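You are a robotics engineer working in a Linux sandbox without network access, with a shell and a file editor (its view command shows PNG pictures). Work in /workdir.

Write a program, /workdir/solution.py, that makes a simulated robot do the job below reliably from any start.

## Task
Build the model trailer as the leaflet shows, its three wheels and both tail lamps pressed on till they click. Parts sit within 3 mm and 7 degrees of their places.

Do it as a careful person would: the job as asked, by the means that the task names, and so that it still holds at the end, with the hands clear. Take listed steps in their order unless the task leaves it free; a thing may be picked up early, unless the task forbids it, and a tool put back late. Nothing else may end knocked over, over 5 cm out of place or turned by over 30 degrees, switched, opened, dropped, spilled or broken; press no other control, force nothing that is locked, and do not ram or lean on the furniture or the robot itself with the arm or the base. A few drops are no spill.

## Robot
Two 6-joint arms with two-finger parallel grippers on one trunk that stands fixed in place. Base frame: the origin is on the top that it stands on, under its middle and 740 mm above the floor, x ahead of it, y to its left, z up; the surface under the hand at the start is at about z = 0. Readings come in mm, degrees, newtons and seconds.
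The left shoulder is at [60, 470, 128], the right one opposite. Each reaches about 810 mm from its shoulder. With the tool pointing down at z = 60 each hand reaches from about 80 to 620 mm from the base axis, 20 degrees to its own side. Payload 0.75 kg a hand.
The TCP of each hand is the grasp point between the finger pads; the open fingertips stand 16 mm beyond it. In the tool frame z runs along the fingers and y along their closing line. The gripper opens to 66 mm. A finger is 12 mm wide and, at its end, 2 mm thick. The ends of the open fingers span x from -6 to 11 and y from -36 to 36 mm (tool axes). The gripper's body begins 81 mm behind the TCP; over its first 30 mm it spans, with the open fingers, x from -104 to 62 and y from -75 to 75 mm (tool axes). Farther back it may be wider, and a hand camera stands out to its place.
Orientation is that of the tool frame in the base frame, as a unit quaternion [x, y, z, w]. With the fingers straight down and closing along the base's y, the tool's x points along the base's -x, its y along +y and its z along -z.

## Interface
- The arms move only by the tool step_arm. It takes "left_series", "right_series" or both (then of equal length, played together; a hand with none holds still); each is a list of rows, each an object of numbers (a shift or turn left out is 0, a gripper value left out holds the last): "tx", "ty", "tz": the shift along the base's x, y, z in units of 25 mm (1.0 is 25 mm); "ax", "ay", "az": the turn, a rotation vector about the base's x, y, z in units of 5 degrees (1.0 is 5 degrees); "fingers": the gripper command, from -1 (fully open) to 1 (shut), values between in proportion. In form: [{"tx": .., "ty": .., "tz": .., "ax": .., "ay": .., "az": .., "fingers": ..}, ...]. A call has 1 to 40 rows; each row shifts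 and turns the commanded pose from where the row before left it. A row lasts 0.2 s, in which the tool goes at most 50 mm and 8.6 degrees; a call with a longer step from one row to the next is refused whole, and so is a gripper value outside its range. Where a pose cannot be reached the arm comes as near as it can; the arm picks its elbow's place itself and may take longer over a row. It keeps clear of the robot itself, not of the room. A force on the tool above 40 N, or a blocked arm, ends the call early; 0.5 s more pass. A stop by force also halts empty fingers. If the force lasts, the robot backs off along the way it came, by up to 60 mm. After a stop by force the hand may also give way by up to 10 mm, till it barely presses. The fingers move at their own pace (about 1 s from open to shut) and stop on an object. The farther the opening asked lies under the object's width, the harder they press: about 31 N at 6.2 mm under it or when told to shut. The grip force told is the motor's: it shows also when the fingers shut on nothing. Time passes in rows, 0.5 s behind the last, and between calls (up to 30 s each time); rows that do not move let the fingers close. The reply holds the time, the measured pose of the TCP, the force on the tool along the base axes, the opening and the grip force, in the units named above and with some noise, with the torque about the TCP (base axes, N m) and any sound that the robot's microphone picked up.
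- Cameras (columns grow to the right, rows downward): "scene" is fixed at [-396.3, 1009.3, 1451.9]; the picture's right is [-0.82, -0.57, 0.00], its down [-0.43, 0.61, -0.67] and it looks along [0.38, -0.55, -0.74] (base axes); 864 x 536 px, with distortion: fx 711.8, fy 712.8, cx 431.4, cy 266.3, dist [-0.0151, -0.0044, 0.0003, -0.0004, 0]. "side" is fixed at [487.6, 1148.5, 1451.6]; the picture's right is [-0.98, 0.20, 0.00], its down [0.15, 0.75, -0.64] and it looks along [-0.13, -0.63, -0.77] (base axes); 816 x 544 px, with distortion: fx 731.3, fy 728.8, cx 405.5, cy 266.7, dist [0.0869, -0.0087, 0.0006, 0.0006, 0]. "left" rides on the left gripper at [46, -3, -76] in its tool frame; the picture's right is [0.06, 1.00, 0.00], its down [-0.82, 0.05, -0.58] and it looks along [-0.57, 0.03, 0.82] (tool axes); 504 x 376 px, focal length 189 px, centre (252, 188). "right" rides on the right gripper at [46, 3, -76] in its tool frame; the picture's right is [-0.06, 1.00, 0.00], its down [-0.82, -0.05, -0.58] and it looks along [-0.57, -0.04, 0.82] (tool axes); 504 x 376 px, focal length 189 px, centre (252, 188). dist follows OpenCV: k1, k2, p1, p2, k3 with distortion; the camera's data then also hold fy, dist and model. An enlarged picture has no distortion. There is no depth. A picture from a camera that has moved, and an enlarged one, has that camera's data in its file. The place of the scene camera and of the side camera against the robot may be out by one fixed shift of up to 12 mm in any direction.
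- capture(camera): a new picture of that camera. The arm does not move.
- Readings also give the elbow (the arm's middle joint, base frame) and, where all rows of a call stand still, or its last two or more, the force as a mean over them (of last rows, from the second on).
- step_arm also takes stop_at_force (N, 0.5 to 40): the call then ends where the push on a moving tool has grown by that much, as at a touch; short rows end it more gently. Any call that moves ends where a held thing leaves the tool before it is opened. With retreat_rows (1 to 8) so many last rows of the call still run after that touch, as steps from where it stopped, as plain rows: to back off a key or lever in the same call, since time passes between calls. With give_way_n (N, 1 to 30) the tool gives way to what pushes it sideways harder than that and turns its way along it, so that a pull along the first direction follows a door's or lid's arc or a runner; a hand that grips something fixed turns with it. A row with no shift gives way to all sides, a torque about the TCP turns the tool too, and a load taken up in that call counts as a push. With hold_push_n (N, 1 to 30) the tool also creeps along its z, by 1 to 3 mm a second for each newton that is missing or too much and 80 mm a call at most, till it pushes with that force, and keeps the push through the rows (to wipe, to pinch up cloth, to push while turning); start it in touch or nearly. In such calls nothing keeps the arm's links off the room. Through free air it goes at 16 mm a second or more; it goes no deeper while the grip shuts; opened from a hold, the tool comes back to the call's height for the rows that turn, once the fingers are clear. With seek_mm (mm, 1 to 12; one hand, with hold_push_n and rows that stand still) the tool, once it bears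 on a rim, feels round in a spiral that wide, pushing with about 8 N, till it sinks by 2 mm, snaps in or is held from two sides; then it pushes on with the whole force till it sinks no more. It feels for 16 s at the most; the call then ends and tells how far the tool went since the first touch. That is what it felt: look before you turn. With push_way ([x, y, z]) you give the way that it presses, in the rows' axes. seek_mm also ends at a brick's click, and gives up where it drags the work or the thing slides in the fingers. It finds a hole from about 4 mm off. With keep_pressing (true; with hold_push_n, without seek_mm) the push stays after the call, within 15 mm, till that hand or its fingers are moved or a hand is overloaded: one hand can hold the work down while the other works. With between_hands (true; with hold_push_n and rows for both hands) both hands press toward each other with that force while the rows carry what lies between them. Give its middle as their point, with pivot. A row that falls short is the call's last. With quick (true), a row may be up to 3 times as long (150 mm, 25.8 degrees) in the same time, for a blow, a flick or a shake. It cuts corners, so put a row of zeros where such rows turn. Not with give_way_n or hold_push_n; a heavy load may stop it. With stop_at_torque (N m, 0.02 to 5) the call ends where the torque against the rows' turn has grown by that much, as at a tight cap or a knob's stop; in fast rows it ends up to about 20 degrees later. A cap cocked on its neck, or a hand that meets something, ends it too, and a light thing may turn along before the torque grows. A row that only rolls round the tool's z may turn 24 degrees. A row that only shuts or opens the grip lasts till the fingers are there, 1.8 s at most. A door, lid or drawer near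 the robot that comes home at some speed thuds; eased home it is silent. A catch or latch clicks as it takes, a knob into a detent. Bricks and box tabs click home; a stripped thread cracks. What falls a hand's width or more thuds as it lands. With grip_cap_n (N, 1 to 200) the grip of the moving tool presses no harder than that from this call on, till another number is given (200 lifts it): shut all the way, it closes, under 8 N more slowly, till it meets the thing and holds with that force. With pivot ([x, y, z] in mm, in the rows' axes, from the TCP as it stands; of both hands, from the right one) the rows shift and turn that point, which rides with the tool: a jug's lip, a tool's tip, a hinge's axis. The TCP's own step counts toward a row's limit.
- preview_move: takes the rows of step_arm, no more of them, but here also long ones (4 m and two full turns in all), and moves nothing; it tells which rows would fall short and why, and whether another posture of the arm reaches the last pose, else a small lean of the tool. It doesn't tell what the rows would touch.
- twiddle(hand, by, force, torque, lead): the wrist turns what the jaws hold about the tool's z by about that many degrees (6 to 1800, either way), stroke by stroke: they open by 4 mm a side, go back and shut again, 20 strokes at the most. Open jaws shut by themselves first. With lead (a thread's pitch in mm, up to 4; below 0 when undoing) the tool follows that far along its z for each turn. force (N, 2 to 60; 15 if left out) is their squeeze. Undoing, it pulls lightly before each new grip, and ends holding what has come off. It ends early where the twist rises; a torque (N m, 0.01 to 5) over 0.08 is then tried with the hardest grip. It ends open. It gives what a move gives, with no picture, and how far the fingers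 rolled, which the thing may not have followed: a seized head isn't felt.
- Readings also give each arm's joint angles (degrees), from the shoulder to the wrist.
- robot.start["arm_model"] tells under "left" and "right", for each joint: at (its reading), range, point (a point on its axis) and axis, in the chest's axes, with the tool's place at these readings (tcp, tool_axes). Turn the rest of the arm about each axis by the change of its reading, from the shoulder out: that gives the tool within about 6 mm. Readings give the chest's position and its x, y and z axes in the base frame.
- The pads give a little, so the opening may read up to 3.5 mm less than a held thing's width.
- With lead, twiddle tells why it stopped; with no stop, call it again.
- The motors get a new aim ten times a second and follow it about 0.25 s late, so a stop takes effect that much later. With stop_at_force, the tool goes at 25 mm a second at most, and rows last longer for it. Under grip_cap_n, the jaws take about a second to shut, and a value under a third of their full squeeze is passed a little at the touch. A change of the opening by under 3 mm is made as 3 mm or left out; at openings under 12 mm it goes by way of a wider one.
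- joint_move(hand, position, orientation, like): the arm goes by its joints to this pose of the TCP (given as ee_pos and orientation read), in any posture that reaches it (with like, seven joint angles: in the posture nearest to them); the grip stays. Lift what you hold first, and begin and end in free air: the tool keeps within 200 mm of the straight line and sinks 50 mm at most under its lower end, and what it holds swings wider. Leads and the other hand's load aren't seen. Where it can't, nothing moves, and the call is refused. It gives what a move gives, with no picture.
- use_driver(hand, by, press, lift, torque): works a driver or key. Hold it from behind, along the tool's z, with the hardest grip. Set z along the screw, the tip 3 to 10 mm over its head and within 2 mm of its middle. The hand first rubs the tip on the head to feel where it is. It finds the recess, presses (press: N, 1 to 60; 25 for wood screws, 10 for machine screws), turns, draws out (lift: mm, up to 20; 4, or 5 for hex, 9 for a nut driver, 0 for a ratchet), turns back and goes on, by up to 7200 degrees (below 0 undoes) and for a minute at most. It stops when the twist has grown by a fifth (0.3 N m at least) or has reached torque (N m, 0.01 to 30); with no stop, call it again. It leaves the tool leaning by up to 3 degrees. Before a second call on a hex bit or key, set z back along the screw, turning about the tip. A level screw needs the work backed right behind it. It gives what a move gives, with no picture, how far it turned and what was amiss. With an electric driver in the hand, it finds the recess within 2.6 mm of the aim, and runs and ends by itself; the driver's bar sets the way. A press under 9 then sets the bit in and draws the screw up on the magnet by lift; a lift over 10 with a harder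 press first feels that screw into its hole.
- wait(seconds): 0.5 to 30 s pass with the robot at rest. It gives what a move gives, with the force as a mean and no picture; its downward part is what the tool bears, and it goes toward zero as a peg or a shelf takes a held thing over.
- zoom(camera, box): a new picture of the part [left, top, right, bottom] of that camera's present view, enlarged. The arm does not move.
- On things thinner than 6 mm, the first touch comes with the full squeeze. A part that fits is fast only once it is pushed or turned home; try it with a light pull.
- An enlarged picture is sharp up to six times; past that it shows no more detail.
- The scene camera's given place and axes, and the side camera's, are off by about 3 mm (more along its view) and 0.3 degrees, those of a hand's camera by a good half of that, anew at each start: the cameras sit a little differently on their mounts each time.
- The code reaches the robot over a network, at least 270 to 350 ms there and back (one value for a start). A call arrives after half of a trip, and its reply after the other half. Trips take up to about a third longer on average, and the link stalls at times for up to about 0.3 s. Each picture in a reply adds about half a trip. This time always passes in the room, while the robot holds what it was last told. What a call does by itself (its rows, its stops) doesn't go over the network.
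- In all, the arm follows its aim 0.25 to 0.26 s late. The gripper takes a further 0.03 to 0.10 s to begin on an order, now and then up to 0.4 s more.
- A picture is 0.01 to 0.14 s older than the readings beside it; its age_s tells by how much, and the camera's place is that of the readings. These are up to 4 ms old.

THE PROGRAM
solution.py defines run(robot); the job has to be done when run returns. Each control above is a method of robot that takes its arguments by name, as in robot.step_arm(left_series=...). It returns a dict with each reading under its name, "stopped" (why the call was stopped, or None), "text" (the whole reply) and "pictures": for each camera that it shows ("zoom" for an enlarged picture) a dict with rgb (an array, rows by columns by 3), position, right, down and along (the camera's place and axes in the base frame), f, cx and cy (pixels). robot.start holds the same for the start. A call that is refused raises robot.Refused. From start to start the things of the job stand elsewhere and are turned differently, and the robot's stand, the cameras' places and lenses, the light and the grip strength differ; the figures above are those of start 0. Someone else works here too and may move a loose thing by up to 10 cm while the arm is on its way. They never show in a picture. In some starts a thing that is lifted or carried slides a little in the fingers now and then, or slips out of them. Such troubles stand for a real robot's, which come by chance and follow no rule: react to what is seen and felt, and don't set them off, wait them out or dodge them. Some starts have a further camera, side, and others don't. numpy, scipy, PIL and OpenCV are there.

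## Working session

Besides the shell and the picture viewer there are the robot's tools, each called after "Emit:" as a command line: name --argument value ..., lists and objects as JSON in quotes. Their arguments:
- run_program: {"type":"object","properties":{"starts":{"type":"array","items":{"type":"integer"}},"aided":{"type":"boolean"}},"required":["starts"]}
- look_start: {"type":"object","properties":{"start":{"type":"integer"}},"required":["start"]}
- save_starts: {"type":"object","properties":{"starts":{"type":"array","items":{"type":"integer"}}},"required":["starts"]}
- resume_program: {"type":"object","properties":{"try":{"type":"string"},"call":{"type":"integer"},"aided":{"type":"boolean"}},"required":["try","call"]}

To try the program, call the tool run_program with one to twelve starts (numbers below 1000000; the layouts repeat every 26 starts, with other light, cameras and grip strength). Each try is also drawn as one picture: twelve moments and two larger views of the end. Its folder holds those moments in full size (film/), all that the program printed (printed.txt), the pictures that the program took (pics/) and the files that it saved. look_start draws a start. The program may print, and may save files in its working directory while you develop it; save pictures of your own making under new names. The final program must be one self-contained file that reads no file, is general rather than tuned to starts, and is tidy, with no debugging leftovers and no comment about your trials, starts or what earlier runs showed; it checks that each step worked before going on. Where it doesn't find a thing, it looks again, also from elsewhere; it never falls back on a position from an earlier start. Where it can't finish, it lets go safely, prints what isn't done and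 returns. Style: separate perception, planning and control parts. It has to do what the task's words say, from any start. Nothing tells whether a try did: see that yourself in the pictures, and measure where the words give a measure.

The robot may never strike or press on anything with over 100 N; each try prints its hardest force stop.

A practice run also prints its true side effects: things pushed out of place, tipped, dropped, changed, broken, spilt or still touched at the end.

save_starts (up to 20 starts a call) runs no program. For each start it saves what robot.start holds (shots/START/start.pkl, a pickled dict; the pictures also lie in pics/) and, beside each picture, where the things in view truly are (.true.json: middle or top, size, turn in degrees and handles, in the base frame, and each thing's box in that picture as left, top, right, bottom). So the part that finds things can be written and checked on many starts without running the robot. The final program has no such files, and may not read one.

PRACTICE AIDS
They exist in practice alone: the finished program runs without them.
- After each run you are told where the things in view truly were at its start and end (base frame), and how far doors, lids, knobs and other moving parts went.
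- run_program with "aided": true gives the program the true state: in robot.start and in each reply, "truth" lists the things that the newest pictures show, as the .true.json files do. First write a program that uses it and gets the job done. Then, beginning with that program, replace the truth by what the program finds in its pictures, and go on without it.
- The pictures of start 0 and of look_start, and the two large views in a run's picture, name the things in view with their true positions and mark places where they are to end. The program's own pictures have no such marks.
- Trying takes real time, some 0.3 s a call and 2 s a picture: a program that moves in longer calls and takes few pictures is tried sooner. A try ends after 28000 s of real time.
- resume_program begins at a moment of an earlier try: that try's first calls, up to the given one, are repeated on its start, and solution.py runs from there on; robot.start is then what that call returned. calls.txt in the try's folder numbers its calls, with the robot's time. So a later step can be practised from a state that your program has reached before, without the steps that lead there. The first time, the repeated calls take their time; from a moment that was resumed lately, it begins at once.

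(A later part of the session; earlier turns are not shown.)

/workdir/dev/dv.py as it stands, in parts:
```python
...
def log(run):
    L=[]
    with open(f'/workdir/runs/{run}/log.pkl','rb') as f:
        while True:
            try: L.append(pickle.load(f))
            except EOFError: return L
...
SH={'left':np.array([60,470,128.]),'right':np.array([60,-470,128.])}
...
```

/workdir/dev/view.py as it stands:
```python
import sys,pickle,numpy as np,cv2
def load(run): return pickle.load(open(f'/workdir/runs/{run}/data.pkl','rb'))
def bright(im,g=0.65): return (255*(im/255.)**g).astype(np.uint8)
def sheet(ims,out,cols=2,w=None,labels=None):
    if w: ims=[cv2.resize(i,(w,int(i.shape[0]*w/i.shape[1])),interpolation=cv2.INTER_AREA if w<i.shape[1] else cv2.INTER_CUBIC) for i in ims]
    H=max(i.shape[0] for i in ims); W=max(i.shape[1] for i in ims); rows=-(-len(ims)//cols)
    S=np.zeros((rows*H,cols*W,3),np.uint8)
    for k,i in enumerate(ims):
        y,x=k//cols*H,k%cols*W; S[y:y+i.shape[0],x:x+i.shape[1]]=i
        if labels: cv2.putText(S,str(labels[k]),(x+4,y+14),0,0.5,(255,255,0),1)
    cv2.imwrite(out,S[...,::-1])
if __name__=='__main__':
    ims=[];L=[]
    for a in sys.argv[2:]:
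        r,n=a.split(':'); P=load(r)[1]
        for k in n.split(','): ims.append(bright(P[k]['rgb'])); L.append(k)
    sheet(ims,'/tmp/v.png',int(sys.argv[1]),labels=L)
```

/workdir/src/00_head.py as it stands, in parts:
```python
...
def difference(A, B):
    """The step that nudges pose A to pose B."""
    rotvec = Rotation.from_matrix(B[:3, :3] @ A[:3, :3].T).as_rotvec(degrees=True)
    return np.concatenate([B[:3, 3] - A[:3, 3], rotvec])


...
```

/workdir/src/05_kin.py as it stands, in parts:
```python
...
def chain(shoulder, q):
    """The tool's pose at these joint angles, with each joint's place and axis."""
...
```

View /tmp/v.png

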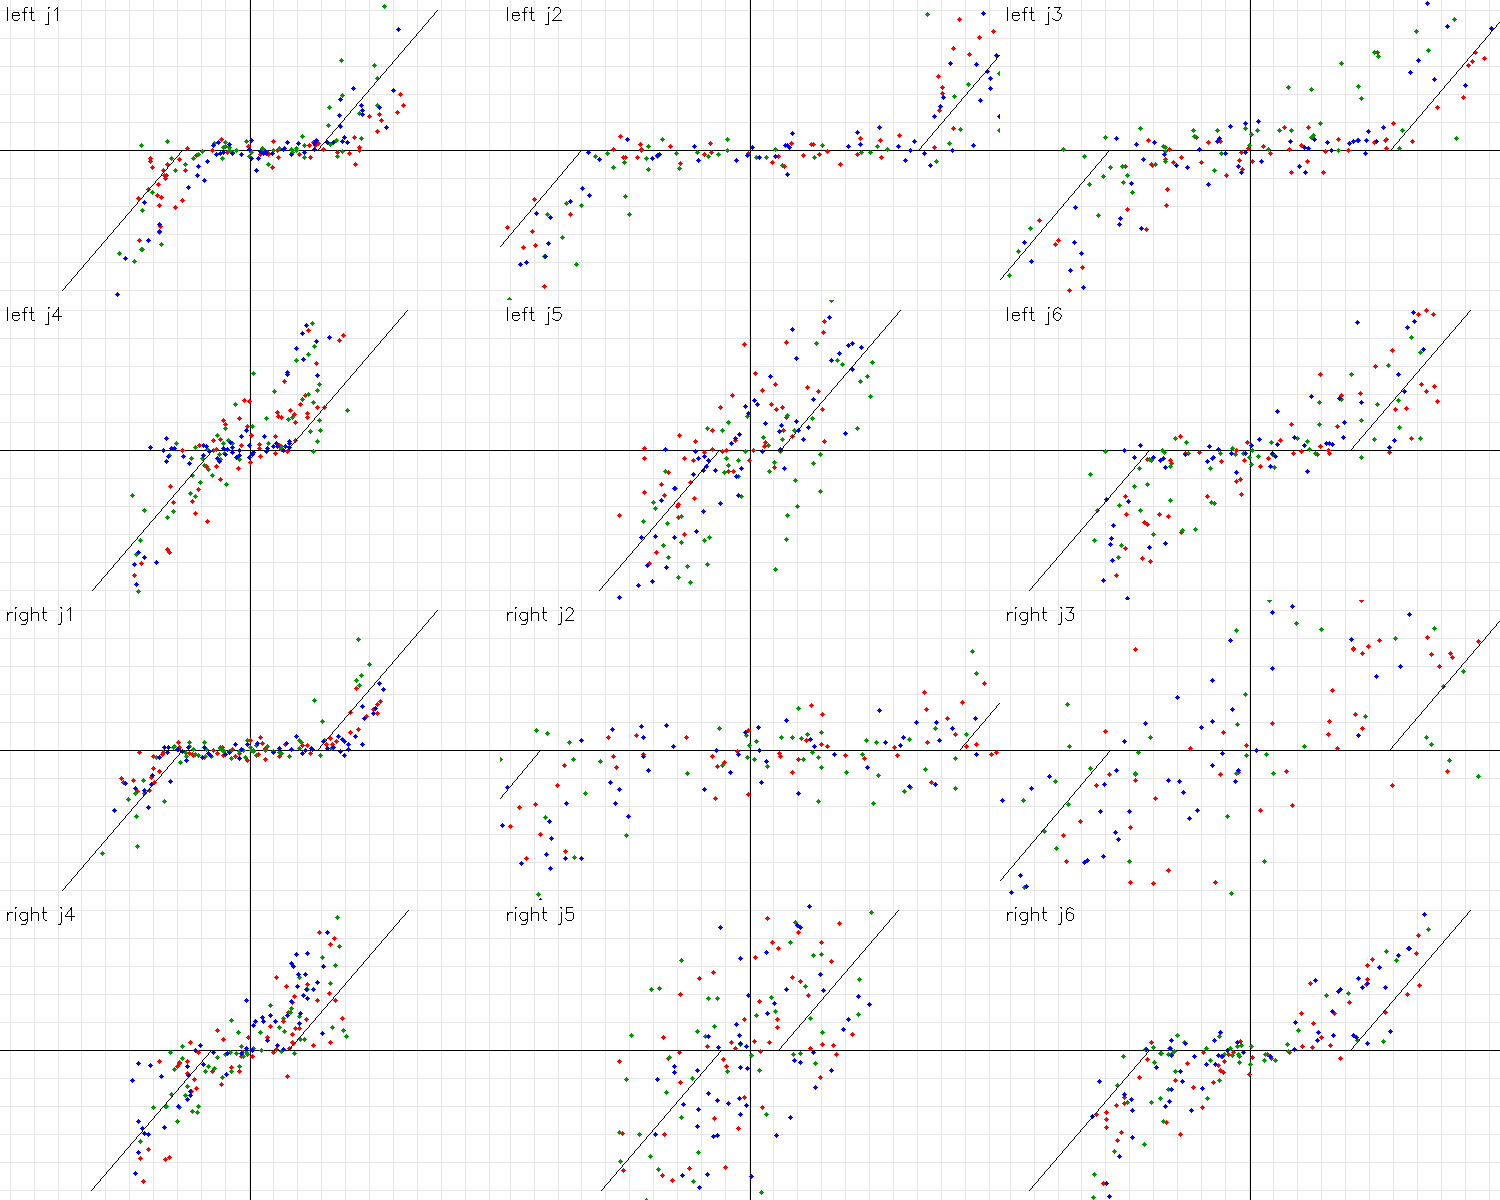

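```bash
cd /workdir && cat > /tmp/t4.py <<'E'
exec(open('/workdir/dev/dv.py').read())
for s in (16,9,5):
  L=log(f'014_start{s}')
  for h in SH:
    D=[d for d in pickle.load(open(f'runs/014_start{s}/ov/1.pkl','rb'))['dump'] if d[0]==h]
    R=[r for n,t,kw,r in L if kw.get('hand')==h or h+'_series' in kw][2:-1]
    tau=[];e=[];aims=[]
    for d,r in zip(D,R):
        T,pl,ax=chain(SH[h],d[6]); tau.append(-(np.cross(T[:3,3]-pl,r[h+'_contact_force'])*ax).sum(1)/1000-ax@r[h+'_wrist_torque']); e.append(d[1]+d[2]-d[6]); aims.append(d[1]+d[2])
    tau=np.array(tau); e=np.array(e); aims=np.array(aims)
    P=[np.polyfit(e[:,j],tau[:,j],1) for j in range(6)]; soft=np.array([1/p[0] for p in P]); off=np.array([p[1]/p[0] for p in P])
    res=tau*soft-e-off
    print(s,h,'soft',soft,'off',off,'res',res.std(0))
    q=D[0][1]; J=np.array([difference(chain(SH[h],q)[0],chain(SH[h],q+.01*v)[0])/.01 for v in np.eye(6)]).T
    C=res@J.T; print('    cart',C.std(0))
    A=np.c_[np.diff(aims,axis=0),np.array([d[2] for d in D])[1:],np.ones(len(D)-1)]; W=np.linalg.lstsq(A,res[1:],rcond=None)[0]; print('    after regress',(res[1:]-A@W).std(0)*(54/41)**.5, np.diag(W[:6]))
E
python /tmp/t4.py
```

```text
16 left soft [1.53 1.05 0.24 3.   1.21 4.63] off [ 0.1  -0.4  -0.    0.08  0.14 -0.02] res [0.45 0.97 0.27 0.55 1.44 0.23]
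    cart [3.81 6.04 8.57 2.16 1.16 0.66]
    after regress [0.4  0.39 0.24 0.43 0.47 0.21] [-0.06  0.12  0.07  0.41 -0.43  0.15]
16 right soft [ 0.92  1.84  0.73 13.16  0.42  3.83] off [-0.07 -0.22  0.26 -0.48  0.23 -0.01] res [0.45 2.42 1.61 2.01 0.74 0.2 ]
    cart [ 8.14  7.63 30.36  4.35  2.21  0.76]
    after regress [0.35 1.91 1.41 1.33 0.42 0.19] [ 0.1   0.03 -0.12  1.67  0.07 -0.16]
9 left soft [ 1.56  1.13  0.22 14.96  0.88  4.71] off [ 0.09 -0.31  0.02  0.29  0.07 -0.01] res [0.52 1.05 0.25 2.42 1.1  0.26]
    cart [9.11 5.72 9.51 1.75 2.63 0.74]
    after regress [0.36 0.39 0.21 1.46 0.3  0.22] [-0.37  0.23 -0.03  0.35 -0.4   0.28]
9 right soft [ 1.44 30.17  0.24  2.37  0.34  4.27] off [ -0.09 -11.35   0.11  -0.03   0.23   0.02] res [ 0.64 50.94  0.61  0.41  0.78  0.24]
    cart [  9.13  15.57 485.39  49.75  14.84   0.81]
    after regress [ 0.48 39.44  0.58  0.37  0.43  0.22] [-0.14 -1.85  0.53  0.19  0.05 -0.03]
5 left soft [1.34 1.   0.27 6.41 0.9  4.23] off [ 0.12 -0.07  0.02  0.01  0.53 -0.05] res [0.39 0.92 0.41 1.22 1.1  0.25]
    cart [5.37 5.36 9.16 1.83 1.64 0.57]
    after regress [0.33 0.52 0.36 0.9  0.43 0.24] [ 0.09  0.1   0.07  0.18  0.   -0.06]
5 right soft [ 0.88  2.84 -4.04  5.15  0.26  4.  ] off [-0.09 -0.67 -1.42 -0.28  0.09  0.01] res [ 0.44  5.07 12.53  0.73  0.55  0.28]
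    cart [12.96 33.04 24.25  7.19  1.99  0.55]
    after regress [0.32 3.51 8.14 0.61 0.26 0.27] [ 0.35 -0.07 -7.13 -1.07  0.03  0.19]
```

```bash
cd /workdir; ls; wc -l src/*.py dev/*; ls runs | tail -20
```

```text
dev
pics
runs
shots
solution.py
src
start0
    105 src/00_head.py
     51 src/05_kin.py
    149 src/10_shape.py
     77 src/12_models.py
    107 src/14_parts.py
    229 src/20_vision.py
     77 src/25_calib.py
    121 src/28_detect.py
     31 src/30_eyes.py
    143 src/40_control.py
     99 src/42_routes.py
     97 src/44_grasps.py
      0 src/50_handling.py
    182 src/60_job.py
      0 dev/__pycache__
     73 dev/dv.py
      1 dev/g.pkl
     72 dev/hooks.py
      8 dev/jl.py
     93 dev/lib0.py
     19 dev/meas.py
      3 dev/mk.sh
      3 dev/o.sh
     37 dev/pm.py
     15 dev/show.py
      6 dev/sub.py
      7 dev/truth.py
     17 dev/view.py
   1822 total
005_start3
006_start3
007_start4
008_start15
008_start4
008_start7
009_start12
009_start14
009_start3
010_start16
010_start6
010_start7
011_start16
012_start16
013_start16
013_start5
013_start9
014_start16
014_start5
014_start9wc: dev/__pycache__: Is a directory
```

```bash
cd /workdir; cat src/00_head.py src/05_kin.py src/10_shape.py
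```

```text
"""Builds the model trailer with two soft arms, guided by their hand cameras.

The file has five parts: geometry, the shapes of the things, perception, control
of the arms, and planning with the steps of the leaflet. Lengths are in mm and
angles in degrees; a pose is a 4 x 4 matrix.
"""
import copy
import itertools

import cv2
import numpy as np
from scipy.spatial.distance import cdist
from scipy.spatial.transform import Rotation

cv2.setNumThreads(1)

# =============================================================================
# Geometry
# =============================================================================

RAD = np.pi / 180
X, Y, Z = np.eye(3)


def unit(v):
    v = np.asarray(v, float)
    return v / np.maximum(np.linalg.norm(v, axis=-1, keepdims=True), 1e-12)


def norm(v):
    return float(np.linalg.norm(v))


def wrap(angle, period=360):
    return (angle + period / 2) % period - period / 2


def pose(rotation=None, position=(0, 0, 0)):
    T = np.eye(4)
    if rotation is not None:
        T[:3, :3] = rotation
    T[:3, 3] = position
    return T


def shift(x=0., y=0., z=0.):
    return pose(None, (x, y, z))


def turn(rotvec):
    return pose(cv2.Rodrigues(np.asarray(rotvec, float) * RAD)[0])


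def rot_x(angle):
    return turn(X * angle)


def rot_y(angle):
    return turn(Y * angle)


def rot_z(angle):
    return turn(Z * angle)


def inv(T):
    return pose(T[:3, :3].T, -T[:3, :3].T @ T[:3, 3])


def apply(T, points):
    return np.asarray(points, float) @ T[:3, :3].T + T[:3, 3]


def yaw_of(T):
    return np.arctan2(T[1, 0], T[0, 0]) / RAD


def angle_between(a, b):
    return np.arccos(np.clip(unit(a) @ unit(b), -1, 1)) / RAD


def nudged(T, step):
    """T shifted by step[:3] and turned about its own origin by step[3:] (outer axes)."""
    return pose(turn(step[3:])[:3, :3] @ T[:3, :3], T[:3, 3] + step[:3])


def difference(A, B):
    """The step that nudges pose A to pose B."""
    rotvec = Rotation.from_matrix(B[:3, :3] @ A[:3, :3].T).as_rotvec(degrees=True)
    return np.concatenate([B[:3, 3] - A[:3, 3], rotvec])


def aligning(a, b):
    """The shortest turn that takes direction a to direction b."""
    axis = np.cross(unit(a), unit(b))
    if norm(axis) < 1e-9:
        axis = np.cross(a, X if abs(unit(a)[0]) < 0.9 else Y)
    return turn(unit(axis) * angle_between(a, b))


def level(T, z=0.):
    """T set upright on a surface at height z."""
    return shift(T[0, 3], T[1, 3], z) @ rot_z(yaw_of(T))


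# =============================================================================
# The arm's build
# =============================================================================

JOINT_AXES = (Z, Y, Y, Z, Y, Z)
LINKS = [shift(*p) for p in ((0, 0, 0), (59.55, 0, 300), (0, 0, 300), (0, 0, 0), (0, 0, 0), (0, 0, 199.7))]
# The joints' ranges, less the stretched elbow and the straight wrist.
JOINT_RANGES = np.array([(-170, 170), (-100, 66), (30, 172), (-170, 170), (12, 122), (-171, 171)])


def chain(shoulder, q):
    """The tool's pose at these joint angles, with each joint's place and axis."""
    T, places, axes = shift(*shoulder), [], []
    for angle, axis, link in zip(q, JOINT_AXES, LINKS):
        places.append(T[:3, 3])
        axes.append(T[:3, :3] @ axis)
        T = T @ turn(axis * angle) @ link
    return T, np.array(places), np.array(axes)


def joints_for(shoulder, T):
    """The joint angles that give this tool pose, or come nearest to it."""
    wrist = apply(T, -LINKS[5][:3, 3]) - shoulder
    upper, fore = norm(LINKS[1][:3, 3]), LINKS[2][2, 3]
    crank = np.arcsin(LINKS[1][0, 3] / upper)
    bend = np.arccos(np.clip((wrist @ wrist - upper ** 2 - fore ** 2) / (2 * upper * fore), -1, 0.99))
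    lean = np.arctan2(norm(wrist[:2]), wrist[2]) - np.arctan2(fore * np.sin(bend), upper + fore * np.cos(bend))
    q = np.array([np.arctan2(wrist[1], wrist[0]), lean - crank, bend + crank]) / RAD
    M = (rot_z(q[0]) @ rot_y(q[1] + q[2])).T @ T
    hand = np.arctan2(M[1, 2], M[0, 2]), np.arccos(np.clip(M[2, 2], -1, 1)), np.arctan2(M[2, 1], -M[2, 0])
    return np.concatenate([q, np.array(hand) / RAD])


def leeway(shoulder, q):
    """About how far the joints may turn till one is at its end or the elbow is beyond the table."""
    x, y, _ = shoulder + apply(rot_z(q[0]) @ rot_y(q[1]), LINKS[1][:3, 3])
    return min((q - JOINT_RANGES[:, 0]).min(), (JOINT_RANGES[:, 1] - q).min(), (535 - abs(y)) / 5, (x + 80) / 5)


def joint_loads(shoulder, q, force=np.zeros(3)):
    """The torques (N m) of the arm's weight on its joints, and those that a force of the tool takes."""
    T, places, axes = chain(shoulder, q)

    def torques(point, load, count=6):
        return (np.cross(point - places, load) * axes).sum(1) / 1000 * (np.arange(6) < count)

    weight = (torques(apply(T, -110 * Z), -8.8 * Z) + torques(places[2:4].mean(0), -6.4 * Z, 3)
              + torques((places[1] + 2 * places[2]) / 3, -7.8 * Z, 2))
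    return weight, torques(apply(T, 10 * Z), force)


# =============================================================================
# Shapes: convex solids, which hide things and collide, and points on their edges
# =============================================================================

CORNER, LIMB, GROOVE, PAINT = range(4)
SLABS = 5
FAR = 1e4


class Shape:
    """A rigid thing. Each solid is the cut of five slabs; each edge point holds its
    place, its tangent, the normals of its two faces, its rounding and its kind."""

    def __init__(self, spacing=2.):
        self.spacing = spacing
        self.edges = np.zeros((0, 15))
        self.normals = np.zeros((0, SLABS, 3))
        self.bounds = np.zeros((0, SLABS, 2))

    def solid(self, normals, bounds, T=np.eye(4)):
        spare = SLABS - len(normals)
        normals = np.array(list(normals) + [Z] * spare, float) @ T[:3, :3].T
        bounds = np.array(list(bounds) + [(-FAR, FAR)] * spare, float)
        self.normals = np.concatenate([self.normals, [normals]])
        self.bounds = np.concatenate([self.bounds, [bounds + (normals @ T[:3, 3])[:, None]]])

    def points(self, places, tangents, faces_a, faces_b, rounding, kind, T, weight=1.):
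        count = len(places)
        axes = [np.broadcast_to(v, (count, 3)) @ T[:3, :3].T for v in (tangents, faces_a, faces_b)]
        rows = np.hstack([apply(T, places), *axes, np.tile([rounding, kind, weight], (count, 1))])
        self.edges = np.vstack([self.edges, rows])

    def line(self, a, b, face_a, face_b, rounding=0., kind=CORNER, T=np.eye(4), weight=1.):
        a, b = np.array(a, float), np.array(b, float)
        count = max(1, int(round(norm(b - a) / self.spacing - 0.6)))
        places = a + (np.arange(count)[:, None] + 1) / (count + 1) * (b - a)
        if kind == CORNER:
            places = places - rounding * (np.array(face_a) + face_b)
        self.points(places, unit(b - a), face_a, face_b, rounding, kind, T, weight)

    def box_edges(self, lo, hi, rounding=0.5, skip="", T=np.eye(4), weight=1.):
        """The edges of a box, but for those of the faces named in skip, as in "-z +x"."""
        ends = np.array([lo, hi], float)
        for along in range(3):
            i, j = (along + 1) % 3, (along + 2) % 3
            for si, sj in itertools.product((0, 1), repeat=2):
                if "-+"[si] + "xyz"[i] in skip or "-+"[sj] + "xyz"[j] in skip:
                    continue
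                a, b = ends.copy()
                a[i] = b[i] = ends[si, i]
                a[j] = b[j] = ends[sj, j]
                self.line(a, b, np.eye(3)[i] * (2 * si - 1), np.eye(3)[j] * (2 * sj - 1),
                          rounding, T=T, weight=weight)

    def block(self, lo, hi, T=np.eye(4)):
        self.solid(np.eye(3), zip(lo, hi), T)

    def box(self, lo, hi, rounding=0.5, skip="", T=np.eye(4), weight=1.):
        self.block(lo, hi, T)
        self.box_edges(lo, hi, rounding, skip, T, weight)

    def pocket(self, outer, inner, z0, z1, T=np.eye(4)):
        """Four walls round a rectangle; outer and inner are half sizes."""
        (ox, oy), (ix, iy) = outer, inner
        self.box_edges((-ox, -oy, z0), (ox, oy, z1), 0.7, T=T)
        for half in (T, T @ rot_z(180)):
            self.block((ix, -oy, z0), (ox, oy, z1), half)
            self.block((-ox, iy, z0), (ox, oy, z1), half)
            for z, face, rounding in ((z1, Z, 0.5), (z0 + 0.1, -Z, 0.3)):
                self.line((ix, -iy, z), (ix, iy, z), face, -X, rounding, T=half)
                self.line((-ix, iy, z), (ix, iy, z), face, -Y, rounding, T=half)

    def ring(self, radius, z, face=1, wall=1, rounding=0., kind=CORNER, T=np.eye(4), weight=1.):
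        """A circle round z between a flat face (1 up, -1 down) and a wall (1 outer, -1 inner)."""
        count = max(10, int(2 * np.pi * radius / self.spacing))
        angles = np.arange(count) * 2 * np.pi / count
        out = np.stack([np.cos(angles), np.sin(angles), 0 * angles], 1)
        places = out * (radius - wall * rounding) + Z * (z - face * rounding)
        second = face * Z if kind == PAINT else wall * out
        self.points(places, np.cross(Z, out), face * Z, second, rounding, kind, T, weight)

    def drum(self, radius, z0, z1, T=np.eye(4)):
        sides = [rot_z(45 * k)[:3, 0] for k in range(4)]
        self.solid(sides + [Z], [(-0.93 * radius, 0.93 * radius)] * 4 + [(z0, z1)], T)

    def rod(self, radius, z0, z1, T=np.eye(4), weight=1.):
        """A cylinder round z, with its two outlines."""
        self.drum(radius, z0, z1, T)
        for a, b in ((z0, z1), (z1, z0)):
            self.line(Z * a, Z * b, X, Y, radius, LIMB, T, weight)

    def add(self, other, T=np.eye(4), edges=True):
        R = T[:3, :3]
        for normals, bounds in zip(other.normals, other.bounds):
            self.solid(normals, bounds, T)
        if edges:
            e = other.edges
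            moved = [apply(T, e[:, :3])] + [e[:, k:k + 3] @ R.T for k in (3, 6, 9)] + [e[:, 12:]]
            self.edges = np.vstack([self.edges, np.hstack(moved)])
        return self

    def surface(self):
        """The places of the edge points on the surface."""
        e = self.edges[self.edges[:, 13] == CORNER]
        return e[:, :3] + e[:, 12:13] * (e[:, 6:9] + e[:, 9:12])

    def outline(self, eye):
        """The edge points that face an eye: their rows, places and outward directions."""
        e = self.edges
        place, tangent, a, b, kind = e[:, :3], e[:, 3:6], e[:, 6:9], e[:, 9:12], e[:, 13]
        rounding = e[:, 12:13]
        to_eye = eye - place
        sight = unit(to_eye)
        see_a, see_b = (a * sight).sum(1) > 0.03, (b * sight).sum(1) > 0.03
        out = unit(np.cross(tangent, sight))
        limb = kind == LIMB
        out[~limb & ((out * (a + b)).sum(1) < 0)] *= -1
        across = to_eye - tangent * (to_eye * tangent).sum(1, keepdims=True)
        sine = np.minimum(rounding / np.linalg.norm(across, axis=1, keepdims=True), 0.9)
        grazing = np.sqrt(1 - sine ** 2) * out + sine * unit(across)
        crease = see_a & see_b & ~limb
        places = place + rounding * np.where(crease[:, None], unit(a + b), grazing)
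        rows = np.flatnonzero((see_a | see_b | limb) & (np.abs((tangent * sight).sum(1)) < 0.97))
        return rows, places[rows], out[rows], crease[rows]

    def hides(self, eye, points, grow=0., slack=0.4):
        """Whether a solid, grown by so much, lies between the eye and each point."""
        if not len(points) or not len(self.normals):
            return np.zeros(len(points), bool)
        rays = (points - eye).astype(np.float32)
        limit = 1 - slack / np.linalg.norm(rays, axis=1)
        enter = np.zeros((len(self.normals), len(rays)), np.float32)
        leave = np.tile(limit, (len(self.normals), 1))
        for k in range(SLABS):
            normals = self.normals[:, k]
            rate = normals.astype(np.float32) @ rays.T
            rate[np.abs(rate) < 1e-6] = 1e-6
            lo, hi = ((self.bounds[:, k, side] + g - normals @ eye).astype(np.float32)[:, None] / rate
                      for side, g in ((0, -grow), (1, grow)))
            enter = np.maximum(enter, np.minimum(lo, hi))
            leave = np.minimum(leave, np.maximum(lo, hi))
        return (enter < leave).any(0)

    def clearance(self, points):
        """About how far each point lies outside the shape; below 0 inside."""
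        along = np.einsum("mkc,nc->nmk", self.normals, points)
        return np.maximum(self.bounds[..., 0] - along, along - self.bounds[..., 1]).max(2).min(1)
```

```bash
cd /workdir; cat src/12_models.py src/14_parts.py src/20_vision.py
```

```text
def mirrors(sx=(1, -1), sy=(1, -1)):
    return [np.diag([a, b, 1., 1.]) for a in sx for b in sy]


# The chassis frame lies on the table under the middle of the four posts, with x to the rear.
DECK = 47.
AXLE = shift(8, 0, 28)


def chassis_shape():
    s = Shape(2.5)
    s.box((-114, -48, 41), (96, 48, DECK), 0.7)
    for y in range(-30, 31, 10):
        s.line((-68, y, DECK + 0.1), (68, y, DECK + 0.1), Z, Z, kind=GROOVE)
    s.pocket((25.5, 17.5), (22.5, 14.5), DECK, 53)
    for M in mirrors():
        s.box((70, 38, DECK), (80, 48, 79), 0.5, "-x -y", M)
        for a, b in ((-5, -2.4), (2.4, 5)):
            s.box((64, 43 + a, DECK), (70, 43 + b, 79), 0.4, "+x", M)
            s.box((75 + a, 32, DECK), (75 + b, 38, 79), 0.4, "+y", M)
        s.rod(2.4, 79, 90, M @ shift(75, 43))
        s.box((33, 48, 41), (45, 74, 45), 0.6, "-y", shift(8) @ M)
        s.rod(2.4, 45, 53, shift(8) @ M @ shift(39, 64))
    for M in mirrors(sx=(1,)):
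        s.pocket((10.5, 17.5), (7.5, 15), DECK, 57, M @ shift(-99, 30.5))
        s.box((-7, 0, -7), (7, 53.8, 7), 1.2, "-y", AXLE @ M)
        s.box((87, 32, DECK), (91, 40, 55), 0.5, "", M)
        for x in (82, -100):
            s.rod(2.5, 2, 41, M @ shift(x, 34))
            s.ring(6, 2, T=M @ shift(x, 34))
    s.box_edges((-13, -13, DECK), (13, 13, 57), 1.0, "-y +y", shift(-99))
    s.ring(10.35, 57, 1, -1, 0.3, T=shift(-99))
    s.block((-13, -13, DECK), (13, 13, 56.7), shift(-99))
    s.box((-191, -6, 35), (-114, 6, 45), 1., "+x -x")
    s.box((-152, -8, 31), (-136, 8, 46.8), 1.2)
    s.ring(6, 2, T=shift(-178))
    s.block((-210, -6, 33), (-191, 6, 54))
    return s


TIP = 16.2


def finger_corners(back):
    """The corners of a finger's cross section, so far behind its tip."""
    x0, x1, y0, y1 = -2 - 0.37 * back, 8.1 + 0.19 * back, 0.1 * back, 1.56 + 0.46 * back
    return np.array([(x, y, TIP - back) for x, y in ((x1, y0), (x1, y1), (x0, y1), (x0, y0))])


def finger_shape(side):
    """One finger in the tool frame, with its tip on the middle plane."""
    s = Shape(1.5)
    M = np.diag([1., side, 1., 1.])
    tip, root = finger_corners(0), finger_corners(20)
    faces = unit(np.cross(root - tip, np.roll(tip, -1, 0) - tip))
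    s.solid(list(faces) + [Z], [(-FAR, n @ p) for n, p in zip(faces, tip)] + [(-60, TIP)], M)
    s.block((-20, 6, -56), (28, 26, -42), M)
    for k in range(4):
        s.line(tip[k], root[k], faces[k - 1], faces[k], T=M)
        s.line(tip[k - 1], tip[k], faces[k - 1], Z, T=M, weight=2)
    return s


def hand_shape():
    """The gripper's rail, its bracket and the wrist."""
    s = Shape()
    s.block((-25, -75, -112), (25, 75, -81))
    s.block((-104, -30, -140), (0, 30, -85))
    s.block((-35, -35, -230), (35, 35, -112))
    return s


CHASSIS = chassis_shape()
FINGERS = {side: finger_shape(side) for side in (1, -1)}
HAND = hand_shape()


# =============================================================================
# The loose parts. Each frame lies in the middle of the underside; a wheel's lies
# in the middle of the tyre, with the stub pointing down.
# =============================================================================

def rounded(length, width, height, rounding, spacing=1.2):
    s = Shape(spacing)
    lo, hi = np.array([-length / 2, -width / 2, 0]), np.array([length / 2, width / 2, height])
    s.box_edges(lo, hi, rounding)
    s.block(lo + 0.25 * rounding, hi - 0.25 * rounding)
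    return s


def wheel_shape():
    s = Shape(1.5)
    s.rod(26.2, -9.3, 9.3, weight=0.5)
    for face, rim in ((1, 13.4), (-1, 14)):
        s.ring(26.2, face * 9.5, face, 1, 0.5, weight=0.5)
        s.ring(rim, face * 10.1, face, kind=PAINT)
    s.rod(2, -20, -10, weight=2)
    s.ring(2, -21, -1, 1, 0.5)
    return s


def mudguard_shape():
    s = Shape(1.5)
    s.box((-18, -12, 14), (18, 12, 18), 0.1, "-x +x")
    top, foot = np.array([18, 0, 18]), np.array([32.3, 0, 4])
    slope = unit(foot - top)
    for M in mirrors(sy=(1,)):
        s.box((32.3, -12, 0), (46, 12, 4), 0.2, "-x", M)
        s.ring(2.95, 4, 1, -1, 0.1, T=M @ shift(39))
        s.box((0, -12, -4), (norm(foot - top), 12, 0), 0.1, "-x +x",
              M @ pose(np.array([slope, Y, np.cross(slope, Y)]).T, top))
        s.line(top - 12 * Y, top + 12 * Y, Z, np.cross(slope, Y), T=M)
    return s


def can_shape():
    s = rounded(14, 29, 34.4, 3)
    s.box((-1.3, -8.7, 37.4), (1.3, 8.7, 39.5), 0.7, weight=0.5)
    return s


def bottle_shape():
    s = Shape(1.2)
    s.rod(10, 1, 25)
    s.drum(7, 0, 31)
    s.ring(10, 0, -1, 1, 1)
    s.ring(10, 33, 1, 1, 8.6)
    s.rod(2.9, 33, 37)
    s.ring(2.9, 38, 1, 1, 0.3)
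    return s


def rack_shape():
    s = Shape(2.5)
    for M in mirrors():
        s.box((-6, -6, 0), (6, 6, 8), 0.7, "-x -y", M @ shift(75, 43))
        s.ring(3, 8, 1, -1, 0.2, T=M @ shift(75, 43))
        s.box((29, 25.5, 8), (39, 29, 13), 0.5, "", M, 0.5)
        s.box((35.5, 10, 8), (39, 20, 13), 0.5, "", M, 0.5)
    for y in (-43, 43):
        s.box((-69, y - 5, 0), (69, y + 5, 8), 0.8, "-x +x")
    for x in (-75, -34, 0, 34, 75):
        s.box((x - 5, -38, 0), (x + 5, 38, 8), 0.8, "-y +y")
    return s


def board_shape(length):
    s = Shape(1.5)
    s.box((-length / 2, -2, 0), (length / 2, 2, 32), 0.8)
    s.edges[np.abs(s.edges[:, 4]) > 0.9, 14] = 8
    return s


class Kind:
    """A sort of part. Its colour holds the ranges of hue, saturation and brightness; a plain part
    hardly differs in colour from what it lies on. A grip is a point between the fingertips, the
    closing axis and the width there. The part stays put with one of its ups pointing upward."""

    def __init__(self, name, shape, colour, grips, ups=(Z,), turns=2, plain=False):
        self.name, self.shape, self.colour, self.grips, self.plain = name, shape, colour, grips, plain
        self.symmetries = [rot_z(360 * k / turns) for k in range(turns)]
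        self.round = turns > 2
        self.points = shape.surface()
        self.middle = (self.points.min(0) + self.points.max(0)) / 2
        self.radius = np.linalg.norm(self.points - self.middle, axis=1).max()
        self.rests = [shift(z=-(self.points @ up).min()) @ aligning(up, Z) for up in ups]


WOOD = (22, 48), (0.2, 0.9), (0.3, 9)
WHEEL = Kind("wheel", wheel_shape(), ((-180, 180), (0, 0.3), (0, 0.42)),
             [((0, 0, 0), Y, 52.4), ((17, 0, 0), Z, 20)], (X, -Z), 24)
MUDGUARD = Kind("mudguard", mudguard_shape(), ((60, 130), (0.12, 0.9), (0.1, 9)), [((0, 0, 16), Y, 24)], (Z, Y, -Z))
LAMP = Kind("tail lamp", rounded(12, 18, 14.5, 2), ((20, 45), (0.75, 9), (0.1, 9)), [((0, 0, 9), Y, 18)], (Z, X, Y))
CHEST = Kind("tool chest", rounded(44, 28, 24, 2.6), ((45, 65), (0.6, 9), (0.1, 9)),
             [((0, 0, 15), Y, 28), ((0, 0, 15), X, 44)], (Z, Y, X))
CAN = Kind("jerry can", can_shape(), ((-20, 18), (0.4, 9), (0.1, 9)), [((0, 0, 25), Y, 29), ((0, 0, 25), X, 14)], (Z, X, Y))
BOTTLE = Kind("gas bottle", bottle_shape(), ((-170, -100), (0.25, 9), (0.1, 9)), [((0, 0, 20), Y, 20)], (Z, X), 24)
LONG_BOARD = Kind("long board", board_shape(139), WOOD, [((0, 0, 22), Y, 4)], (Z, Y), plain=True)
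SHORT_BOARD = Kind("short board", board_shape(75), WOOD, [((0, 0, 22), Y, 4)], (Z, Y), plain=True)
RACK = Kind("roof rack", rack_shape(), ((-180, 180), (0, 0.2), (0.3, 9)), [((0, 0, 4), X, 10)], plain=True)
TENT = Kind("tent case", rounded(70, 50, 20, 4.3), ((30, 60), (0.15, 0.7), (0.3, 9)), [((0, 0, 11), Y, 50)], plain=True)
KINDS = (WHEEL, MUDGUARD, LAMP, CHEST, CAN, BOTTLE, RACK, TENT, LONG_BOARD, SHORT_BOARD)


# =============================================================================
# Perception: fitting shapes to the edges in pictures
# =============================================================================

# Brightness and two colour differences, which count more because they hold less grain.
TONES = np.array([[1 / 3, 1 / 3, 1 / 3], [1, 0, -1], [0.6, -1.2, 0.6]], np.float32)


class View:
    """A picture with its camera; T is the camera's pose in the frame that poses are fitted in."""

    def __init__(self, picture):
        self.rgb = np.asarray(picture["rgb"])
        self.height, self.width = self.rgb.shape[:2]
        self.f = float(picture["f"])
        self.focal = np.array([self.f, picture.get("fy", self.f)])
        self.centre = np.array([picture["cx"], picture["cy"]]) - 0.5
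        self.dist = list(picture.get("dist", (0, 0)))[:2]
        axes = np.array([picture[k] for k in ("right", "down", "along")]).T
        self.given = pose(Rotation.from_matrix(axes).as_matrix(), picture["position"])
        self.T = self.given
        self.screens = []
        self.cast = [0.08 + 0.07j]
        self.smooth = cv2.GaussianBlur(self.rgb.astype(np.float32), (0, 0), 0.7)
        self.tones = cv2.transform(self.smooth, TONES)

    def moved(self, T, screens=None):
        """The same picture with its camera at another pose. Screens are the (shape, pose, margin)
        of things that block the view."""
        view = copy.copy(self)
        view.T = T
        view.screens = self.screens if screens is None else list(screens)
        return view

    def project(self, points):
        local = (np.asarray(points, float) - self.T[:3, 3]) @ self.T[:3, :3]
        plane = local[..., :2] / np.maximum(local[..., 2:], 1e-3)
        if self.dist[0]:
            r2 = np.minimum((plane ** 2).sum(-1, keepdims=True), 1)
            plane = plane * (1 + self.dist[0] * r2 + self.dist[1] * r2 ** 2)
        return self.centre + self.focal * plane

    def ray(self, pixels):
        plane = (np.asarray(pixels, float) - self.centre) / self.focal
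        plane = plane / (1 + self.dist[0] * (plane ** 2).sum(-1, keepdims=True))
        return np.concatenate([plane, np.ones_like(plane[..., :1])], -1) @ self.T[:3, :3].T

    def on_level(self, pixels, z):
        rays = self.ray(pixels)
        return self.T[:3, 3] + rays * (z - self.T[2, 3]) / np.minimum(rays[..., 2:], -1e-3)

    def scale(self, point):
        """Pixels per mm at this point."""
        return self.f / max((point - self.T[:3, 3]) @ self.T[:3, 2], 1.)

    def shows(self, pixels, margin=3):
        return ((pixels > margin) & (pixels < np.array([self.width, self.height]) - 1 - margin)).all(-1)


def sample(image, pixels):
    """The image at an array (n, m, 2) of pixel places."""
    return cv2.remap(image, pixels.astype(np.float32), None, cv2.INTER_LINEAR, borderMode=cv2.BORDER_REPLICATE)


class Outline:
    """The edge points of a shape that one view should show, in the shape's own frame."""

    def __init__(self, shape, T, view, screens=(), most=900):
        eye = apply(inv(T), view.T[:3, 3])
        rows, places, out, crease = shape.outline(eye)
        keep = np.flatnonzero(view.shows(view.project(apply(T, places))))
        for other, U, grow in view.screens + list(screens):
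            to_other = inv(U) @ T
            keep = keep[~other.hides(apply(to_other, eye), apply(to_other, places[keep]), grow)]
        keep = keep[np.linspace(0, len(keep) - 1, min(len(keep), most)).astype(int)]
        keep = keep[~shape.hides(eye, places[keep] + 0.6 * unit(eye - places[keep]), -0.35)]
        self.view = view
        self.places, self.out, self.crease = places[keep], out[keep], crease[keep]
        edges = shape.edges[rows[keep]]
        self.rows = rows[keep]
        self.tangents, self.kinds, self.weights = edges[:, 3:6], edges[:, 13], edges[:, 14]

    def pixels(self, T):
        """Where the points lie in the picture, and the outward normals there."""
        project = self.view.project
        pixels = project(apply(T, self.places))
        along = unit(project(apply(T, self.places + 0.1 * self.tangents)) - pixels)
        normals = along[:, ::-1] * (1, -1)
        outward = project(apply(T, self.places + 0.1 * self.out)) - pixels
        normals[(normals * outward).sum(1) < 0] *= -1
        return pixels, normals

    def measure(self, T, reach):
        """Finds the few best edges within reach (pixels) across each point."""
        self.origin, self.normals = pixels, normals = self.pixels(T)
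        steps = np.arange(-int(reach) - 3, int(reach) + 4)
        line = pixels[:, None] + steps[:, None] * normals[:, None]
        side = 1.5 * normals[:, None, ::-1] * (1, -1)
        before, middle, after = (sample(self.view.tones, line + k * side) for k in (-1, 0, 1))
        profile = (before + middle + after) / 3
        across = np.sqrt(((profile[:, 3:-1] - profile[:, 1:-3]) ** 2).sum(2)) / 2
        lengthwise = np.sqrt(((after - before)[:, 2:-2] ** 2).sum(2)) / 3
        response = across - 0.7 * lengthwise
        grey = profile[..., 0]
        valley = (np.minimum(grey[:, 4:], grey[:, :-4]) + (grey[:, 4:] + grey[:, :-4]) / 2) / 2 - grey[:, 2:-2]
        grooves = self.kinds == GROOVE
        response[grooves] = 0.6 * valley[grooves]
        left, mid, right = response[:, :-2], response[:, 1:-1], response[:, 2:]
        peaks = np.where((mid >= left) & (mid > right), 100 * mid / (grey[:, 3:-3] + 25), 0)
        best = np.argsort(-peaks, axis=1)[:, :4]
        fine = np.clip((left - right) / (2 * np.minimum(left + right - 2 * mid, -1e-6)), -0.5, 0.5)
        self.offsets = steps[3:-3][best] + np.take_along_axis(fine, best, 1)
        strength = np.maximum(np.take_along_axis(peaks, best, 1), 0)
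        self.merits = strength ** 2 / (strength ** 2 + 1.5 ** 2) * np.sqrt(strength / (strength[:, :1] + 1e-6))

    def match(self, T, spread):
        """For each point: how far off its likeliest edge lies, and how much that counts."""
        moved = ((self.view.project(apply(T, self.places)) - self.origin) * self.normals).sum(1)
        errors = self.offsets - moved[:, None]
        odds = self.merits * np.exp(-0.5 * (errors / spread) ** 2)
        total = odds.sum(1)
        return (odds * errors).sum(1) / (total + 1e-9), total / (total + 0.25) * 1.25

    def slopes(self, T):
        """Pixels across each point per mm of shift and per degree of turn of the shape."""
        camera = self.view.T
        world = apply(T, self.places)
        local = (world - camera[:3, 3]) @ camera[:3, :3]
        depth = local[:, 2:]
        pull = np.hstack([self.normals, -(self.normals * local[:, :2]).sum(1, keepdims=True) / depth])
        pull = (pull * self.view.f / depth) @ camera[:3, :3].T
        return np.hstack([pull, np.cross(world - T[:3, 3], pull) * RAD])


class Fit:
    """A fitted pose, the share of its visible edges that were found, and its certainty."""

    def __init__(self, T, support=0., count=0, information=np.zeros((6, 6)), outlines=()):
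        self.T, self.support, self.count = T, support, count
        self.information, self.outlines = information, outlines


def certainty(mm, degrees, axes=np.eye(4)):
    """The information matrix of a pose that may be off by so much along and about these axes."""
    sigma = np.concatenate([np.broadcast_to(mm, 3), np.broadcast_to(degrees, 3)]).astype(float)
    R = np.kron(np.eye(2), axes[:3, :3])
    return R @ np.diag(sigma ** -2) @ R.T


def fit_shape(shape, start, views, prior, reach=2., screens=(), anchor=None):
    """Moves a shape from start onto the edges that lie within reach (mm) in the views.
    prior is the certainty that holds it to the anchor pose (by default to start)."""
    T = start
    anchor = start if anchor is None else anchor
    result = Fit(start)
    for mm in [reach, 0.4 * reach, 0.4] if reach > 2.2 else [reach, 0.4]:
        outlines = [o for o in (Outline(shape, T, view, screens) for view in views) if len(o.places) > 3]
        if not outlines:
            return Fit(start)
        spans = []
        for o in outlines:
            distance = np.median((apply(T, o.places) - o.view.T[:3, 3]) @ o.view.T[:3, 2])
            scale = o.view.f / distance
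            spans.append((max(1.2, 0.6 * mm * scale), max(0.7, 0.15 * scale)))
            o.measure(T, min(40, 2.2 * spans[-1][0] + 1))
        for stage in np.linspace(0, 1, 6):
            information, pull, found, weight = np.zeros((6, 6)), np.zeros(6), 0., 0.
            for o, (wide, narrow) in zip(outlines, spans):
                spread = max(narrow, wide * 0.4 ** stage)
                errors, trust = o.match(T, spread)
                slopes = o.slopes(T)
                weighted = slopes.T * (trust * o.weights / (2 * spread) ** 2)
                information += weighted @ slopes
                pull += weighted @ errors
                counts = o.weights * np.where(o.crease & (o.kinds == CORNER), 0.3, 1)
                found += trust @ counts
                weight += counts.sum()
            T = nudged(T, np.linalg.solve(information + prior, pull + prior @ difference(T, anchor)))
        result = Fit(T, found / weight, sum(len(o.places) for o in outlines), information, outlines)
    return result


def direction_bins(normals):
    return np.round(np.arctan2(normals[:, 1], normals[:, 0]) * 8 / np.pi).astype(int) % 8


def edge_maps(rgb, blur):
    """For eight directions, how near (within blur pixels) each pixel is to an edge across it."""
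    shrink = min(1., 1.5 / blur)
    tones = cv2.transform(100 * np.log(rgb + 25), TONES)
    if shrink < 1:
        tones = cv2.resize(tones, None, fx=shrink, fy=shrink, interpolation=cv2.INTER_AREA)
    gx, gy = (cv2.Sobel(tones, cv2.CV_32F, *order, scale=1 / 8) for order in ((1, 0), (0, 1)))
    xx, xy, yy = (cv2.transform(m, np.ones((1, 3), np.float32)) for m in (gx * gx, gx * gy, gy * gy))
    maps = []
    for angle in np.arange(8) * np.pi / 8:
        c, s = float(np.cos(angle)), float(np.sin(angle))
        power = np.maximum(c * c * xx + 2 * c * s * xy + s * s * yy, 0)
        clean = power / (power + 12 * np.maximum(xx + yy - power, 0) + 6)
        near = cv2.GaussianBlur(clean, (0, 0), 0.8)
        maps.append(near - 0.5 * cv2.blur(clean, (13, 13)))
    return np.stack(maps), shrink


def search_shape(shape, poses, view, shifts, blur, screens=(), best=3, most=250):
    """Tries each pose at each shift (mm) against the view; gives the best few with their scores."""
    maps, shrink = edge_maps(view.smooth, blur)
    found = []
    for T in poses:
        outline = Outline(shape, T, view, screens, most)
        if len(outline.places) < 8:
            continue
        bins = direction_bins(outline.pixels(T)[1])
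        pixels = view.project(apply(T, outline.places) + shifts[:, None])
        inside = view.shows(pixels, 1 / shrink)
        cells = np.where(inside[..., None], (pixels + 0.5) * shrink, 0).astype(int)
        weights = outline.weights * np.where(outline.crease, 0.3, 1)
        scores = (maps[bins, cells[..., 1], cells[..., 0]] * inside) @ weights / weights.sum()
        found.append((scores.max(), shift(*shifts[scores.argmax()]) @ T))
    return sorted(found, key=lambda f: -f[0])[:best]


def grid(reach, step, axes=(X, Y)):
    """Shifts on a square grid, within reach of no shift."""
    ticks = np.arange(-int(reach / step), int(reach / step) + 1) * step
    cells = np.array(list(itertools.product(ticks, repeat=len(axes)))) @ np.array(axes)
    return cells[np.linalg.norm(cells, axis=1) <= reach + 1e-6]
```

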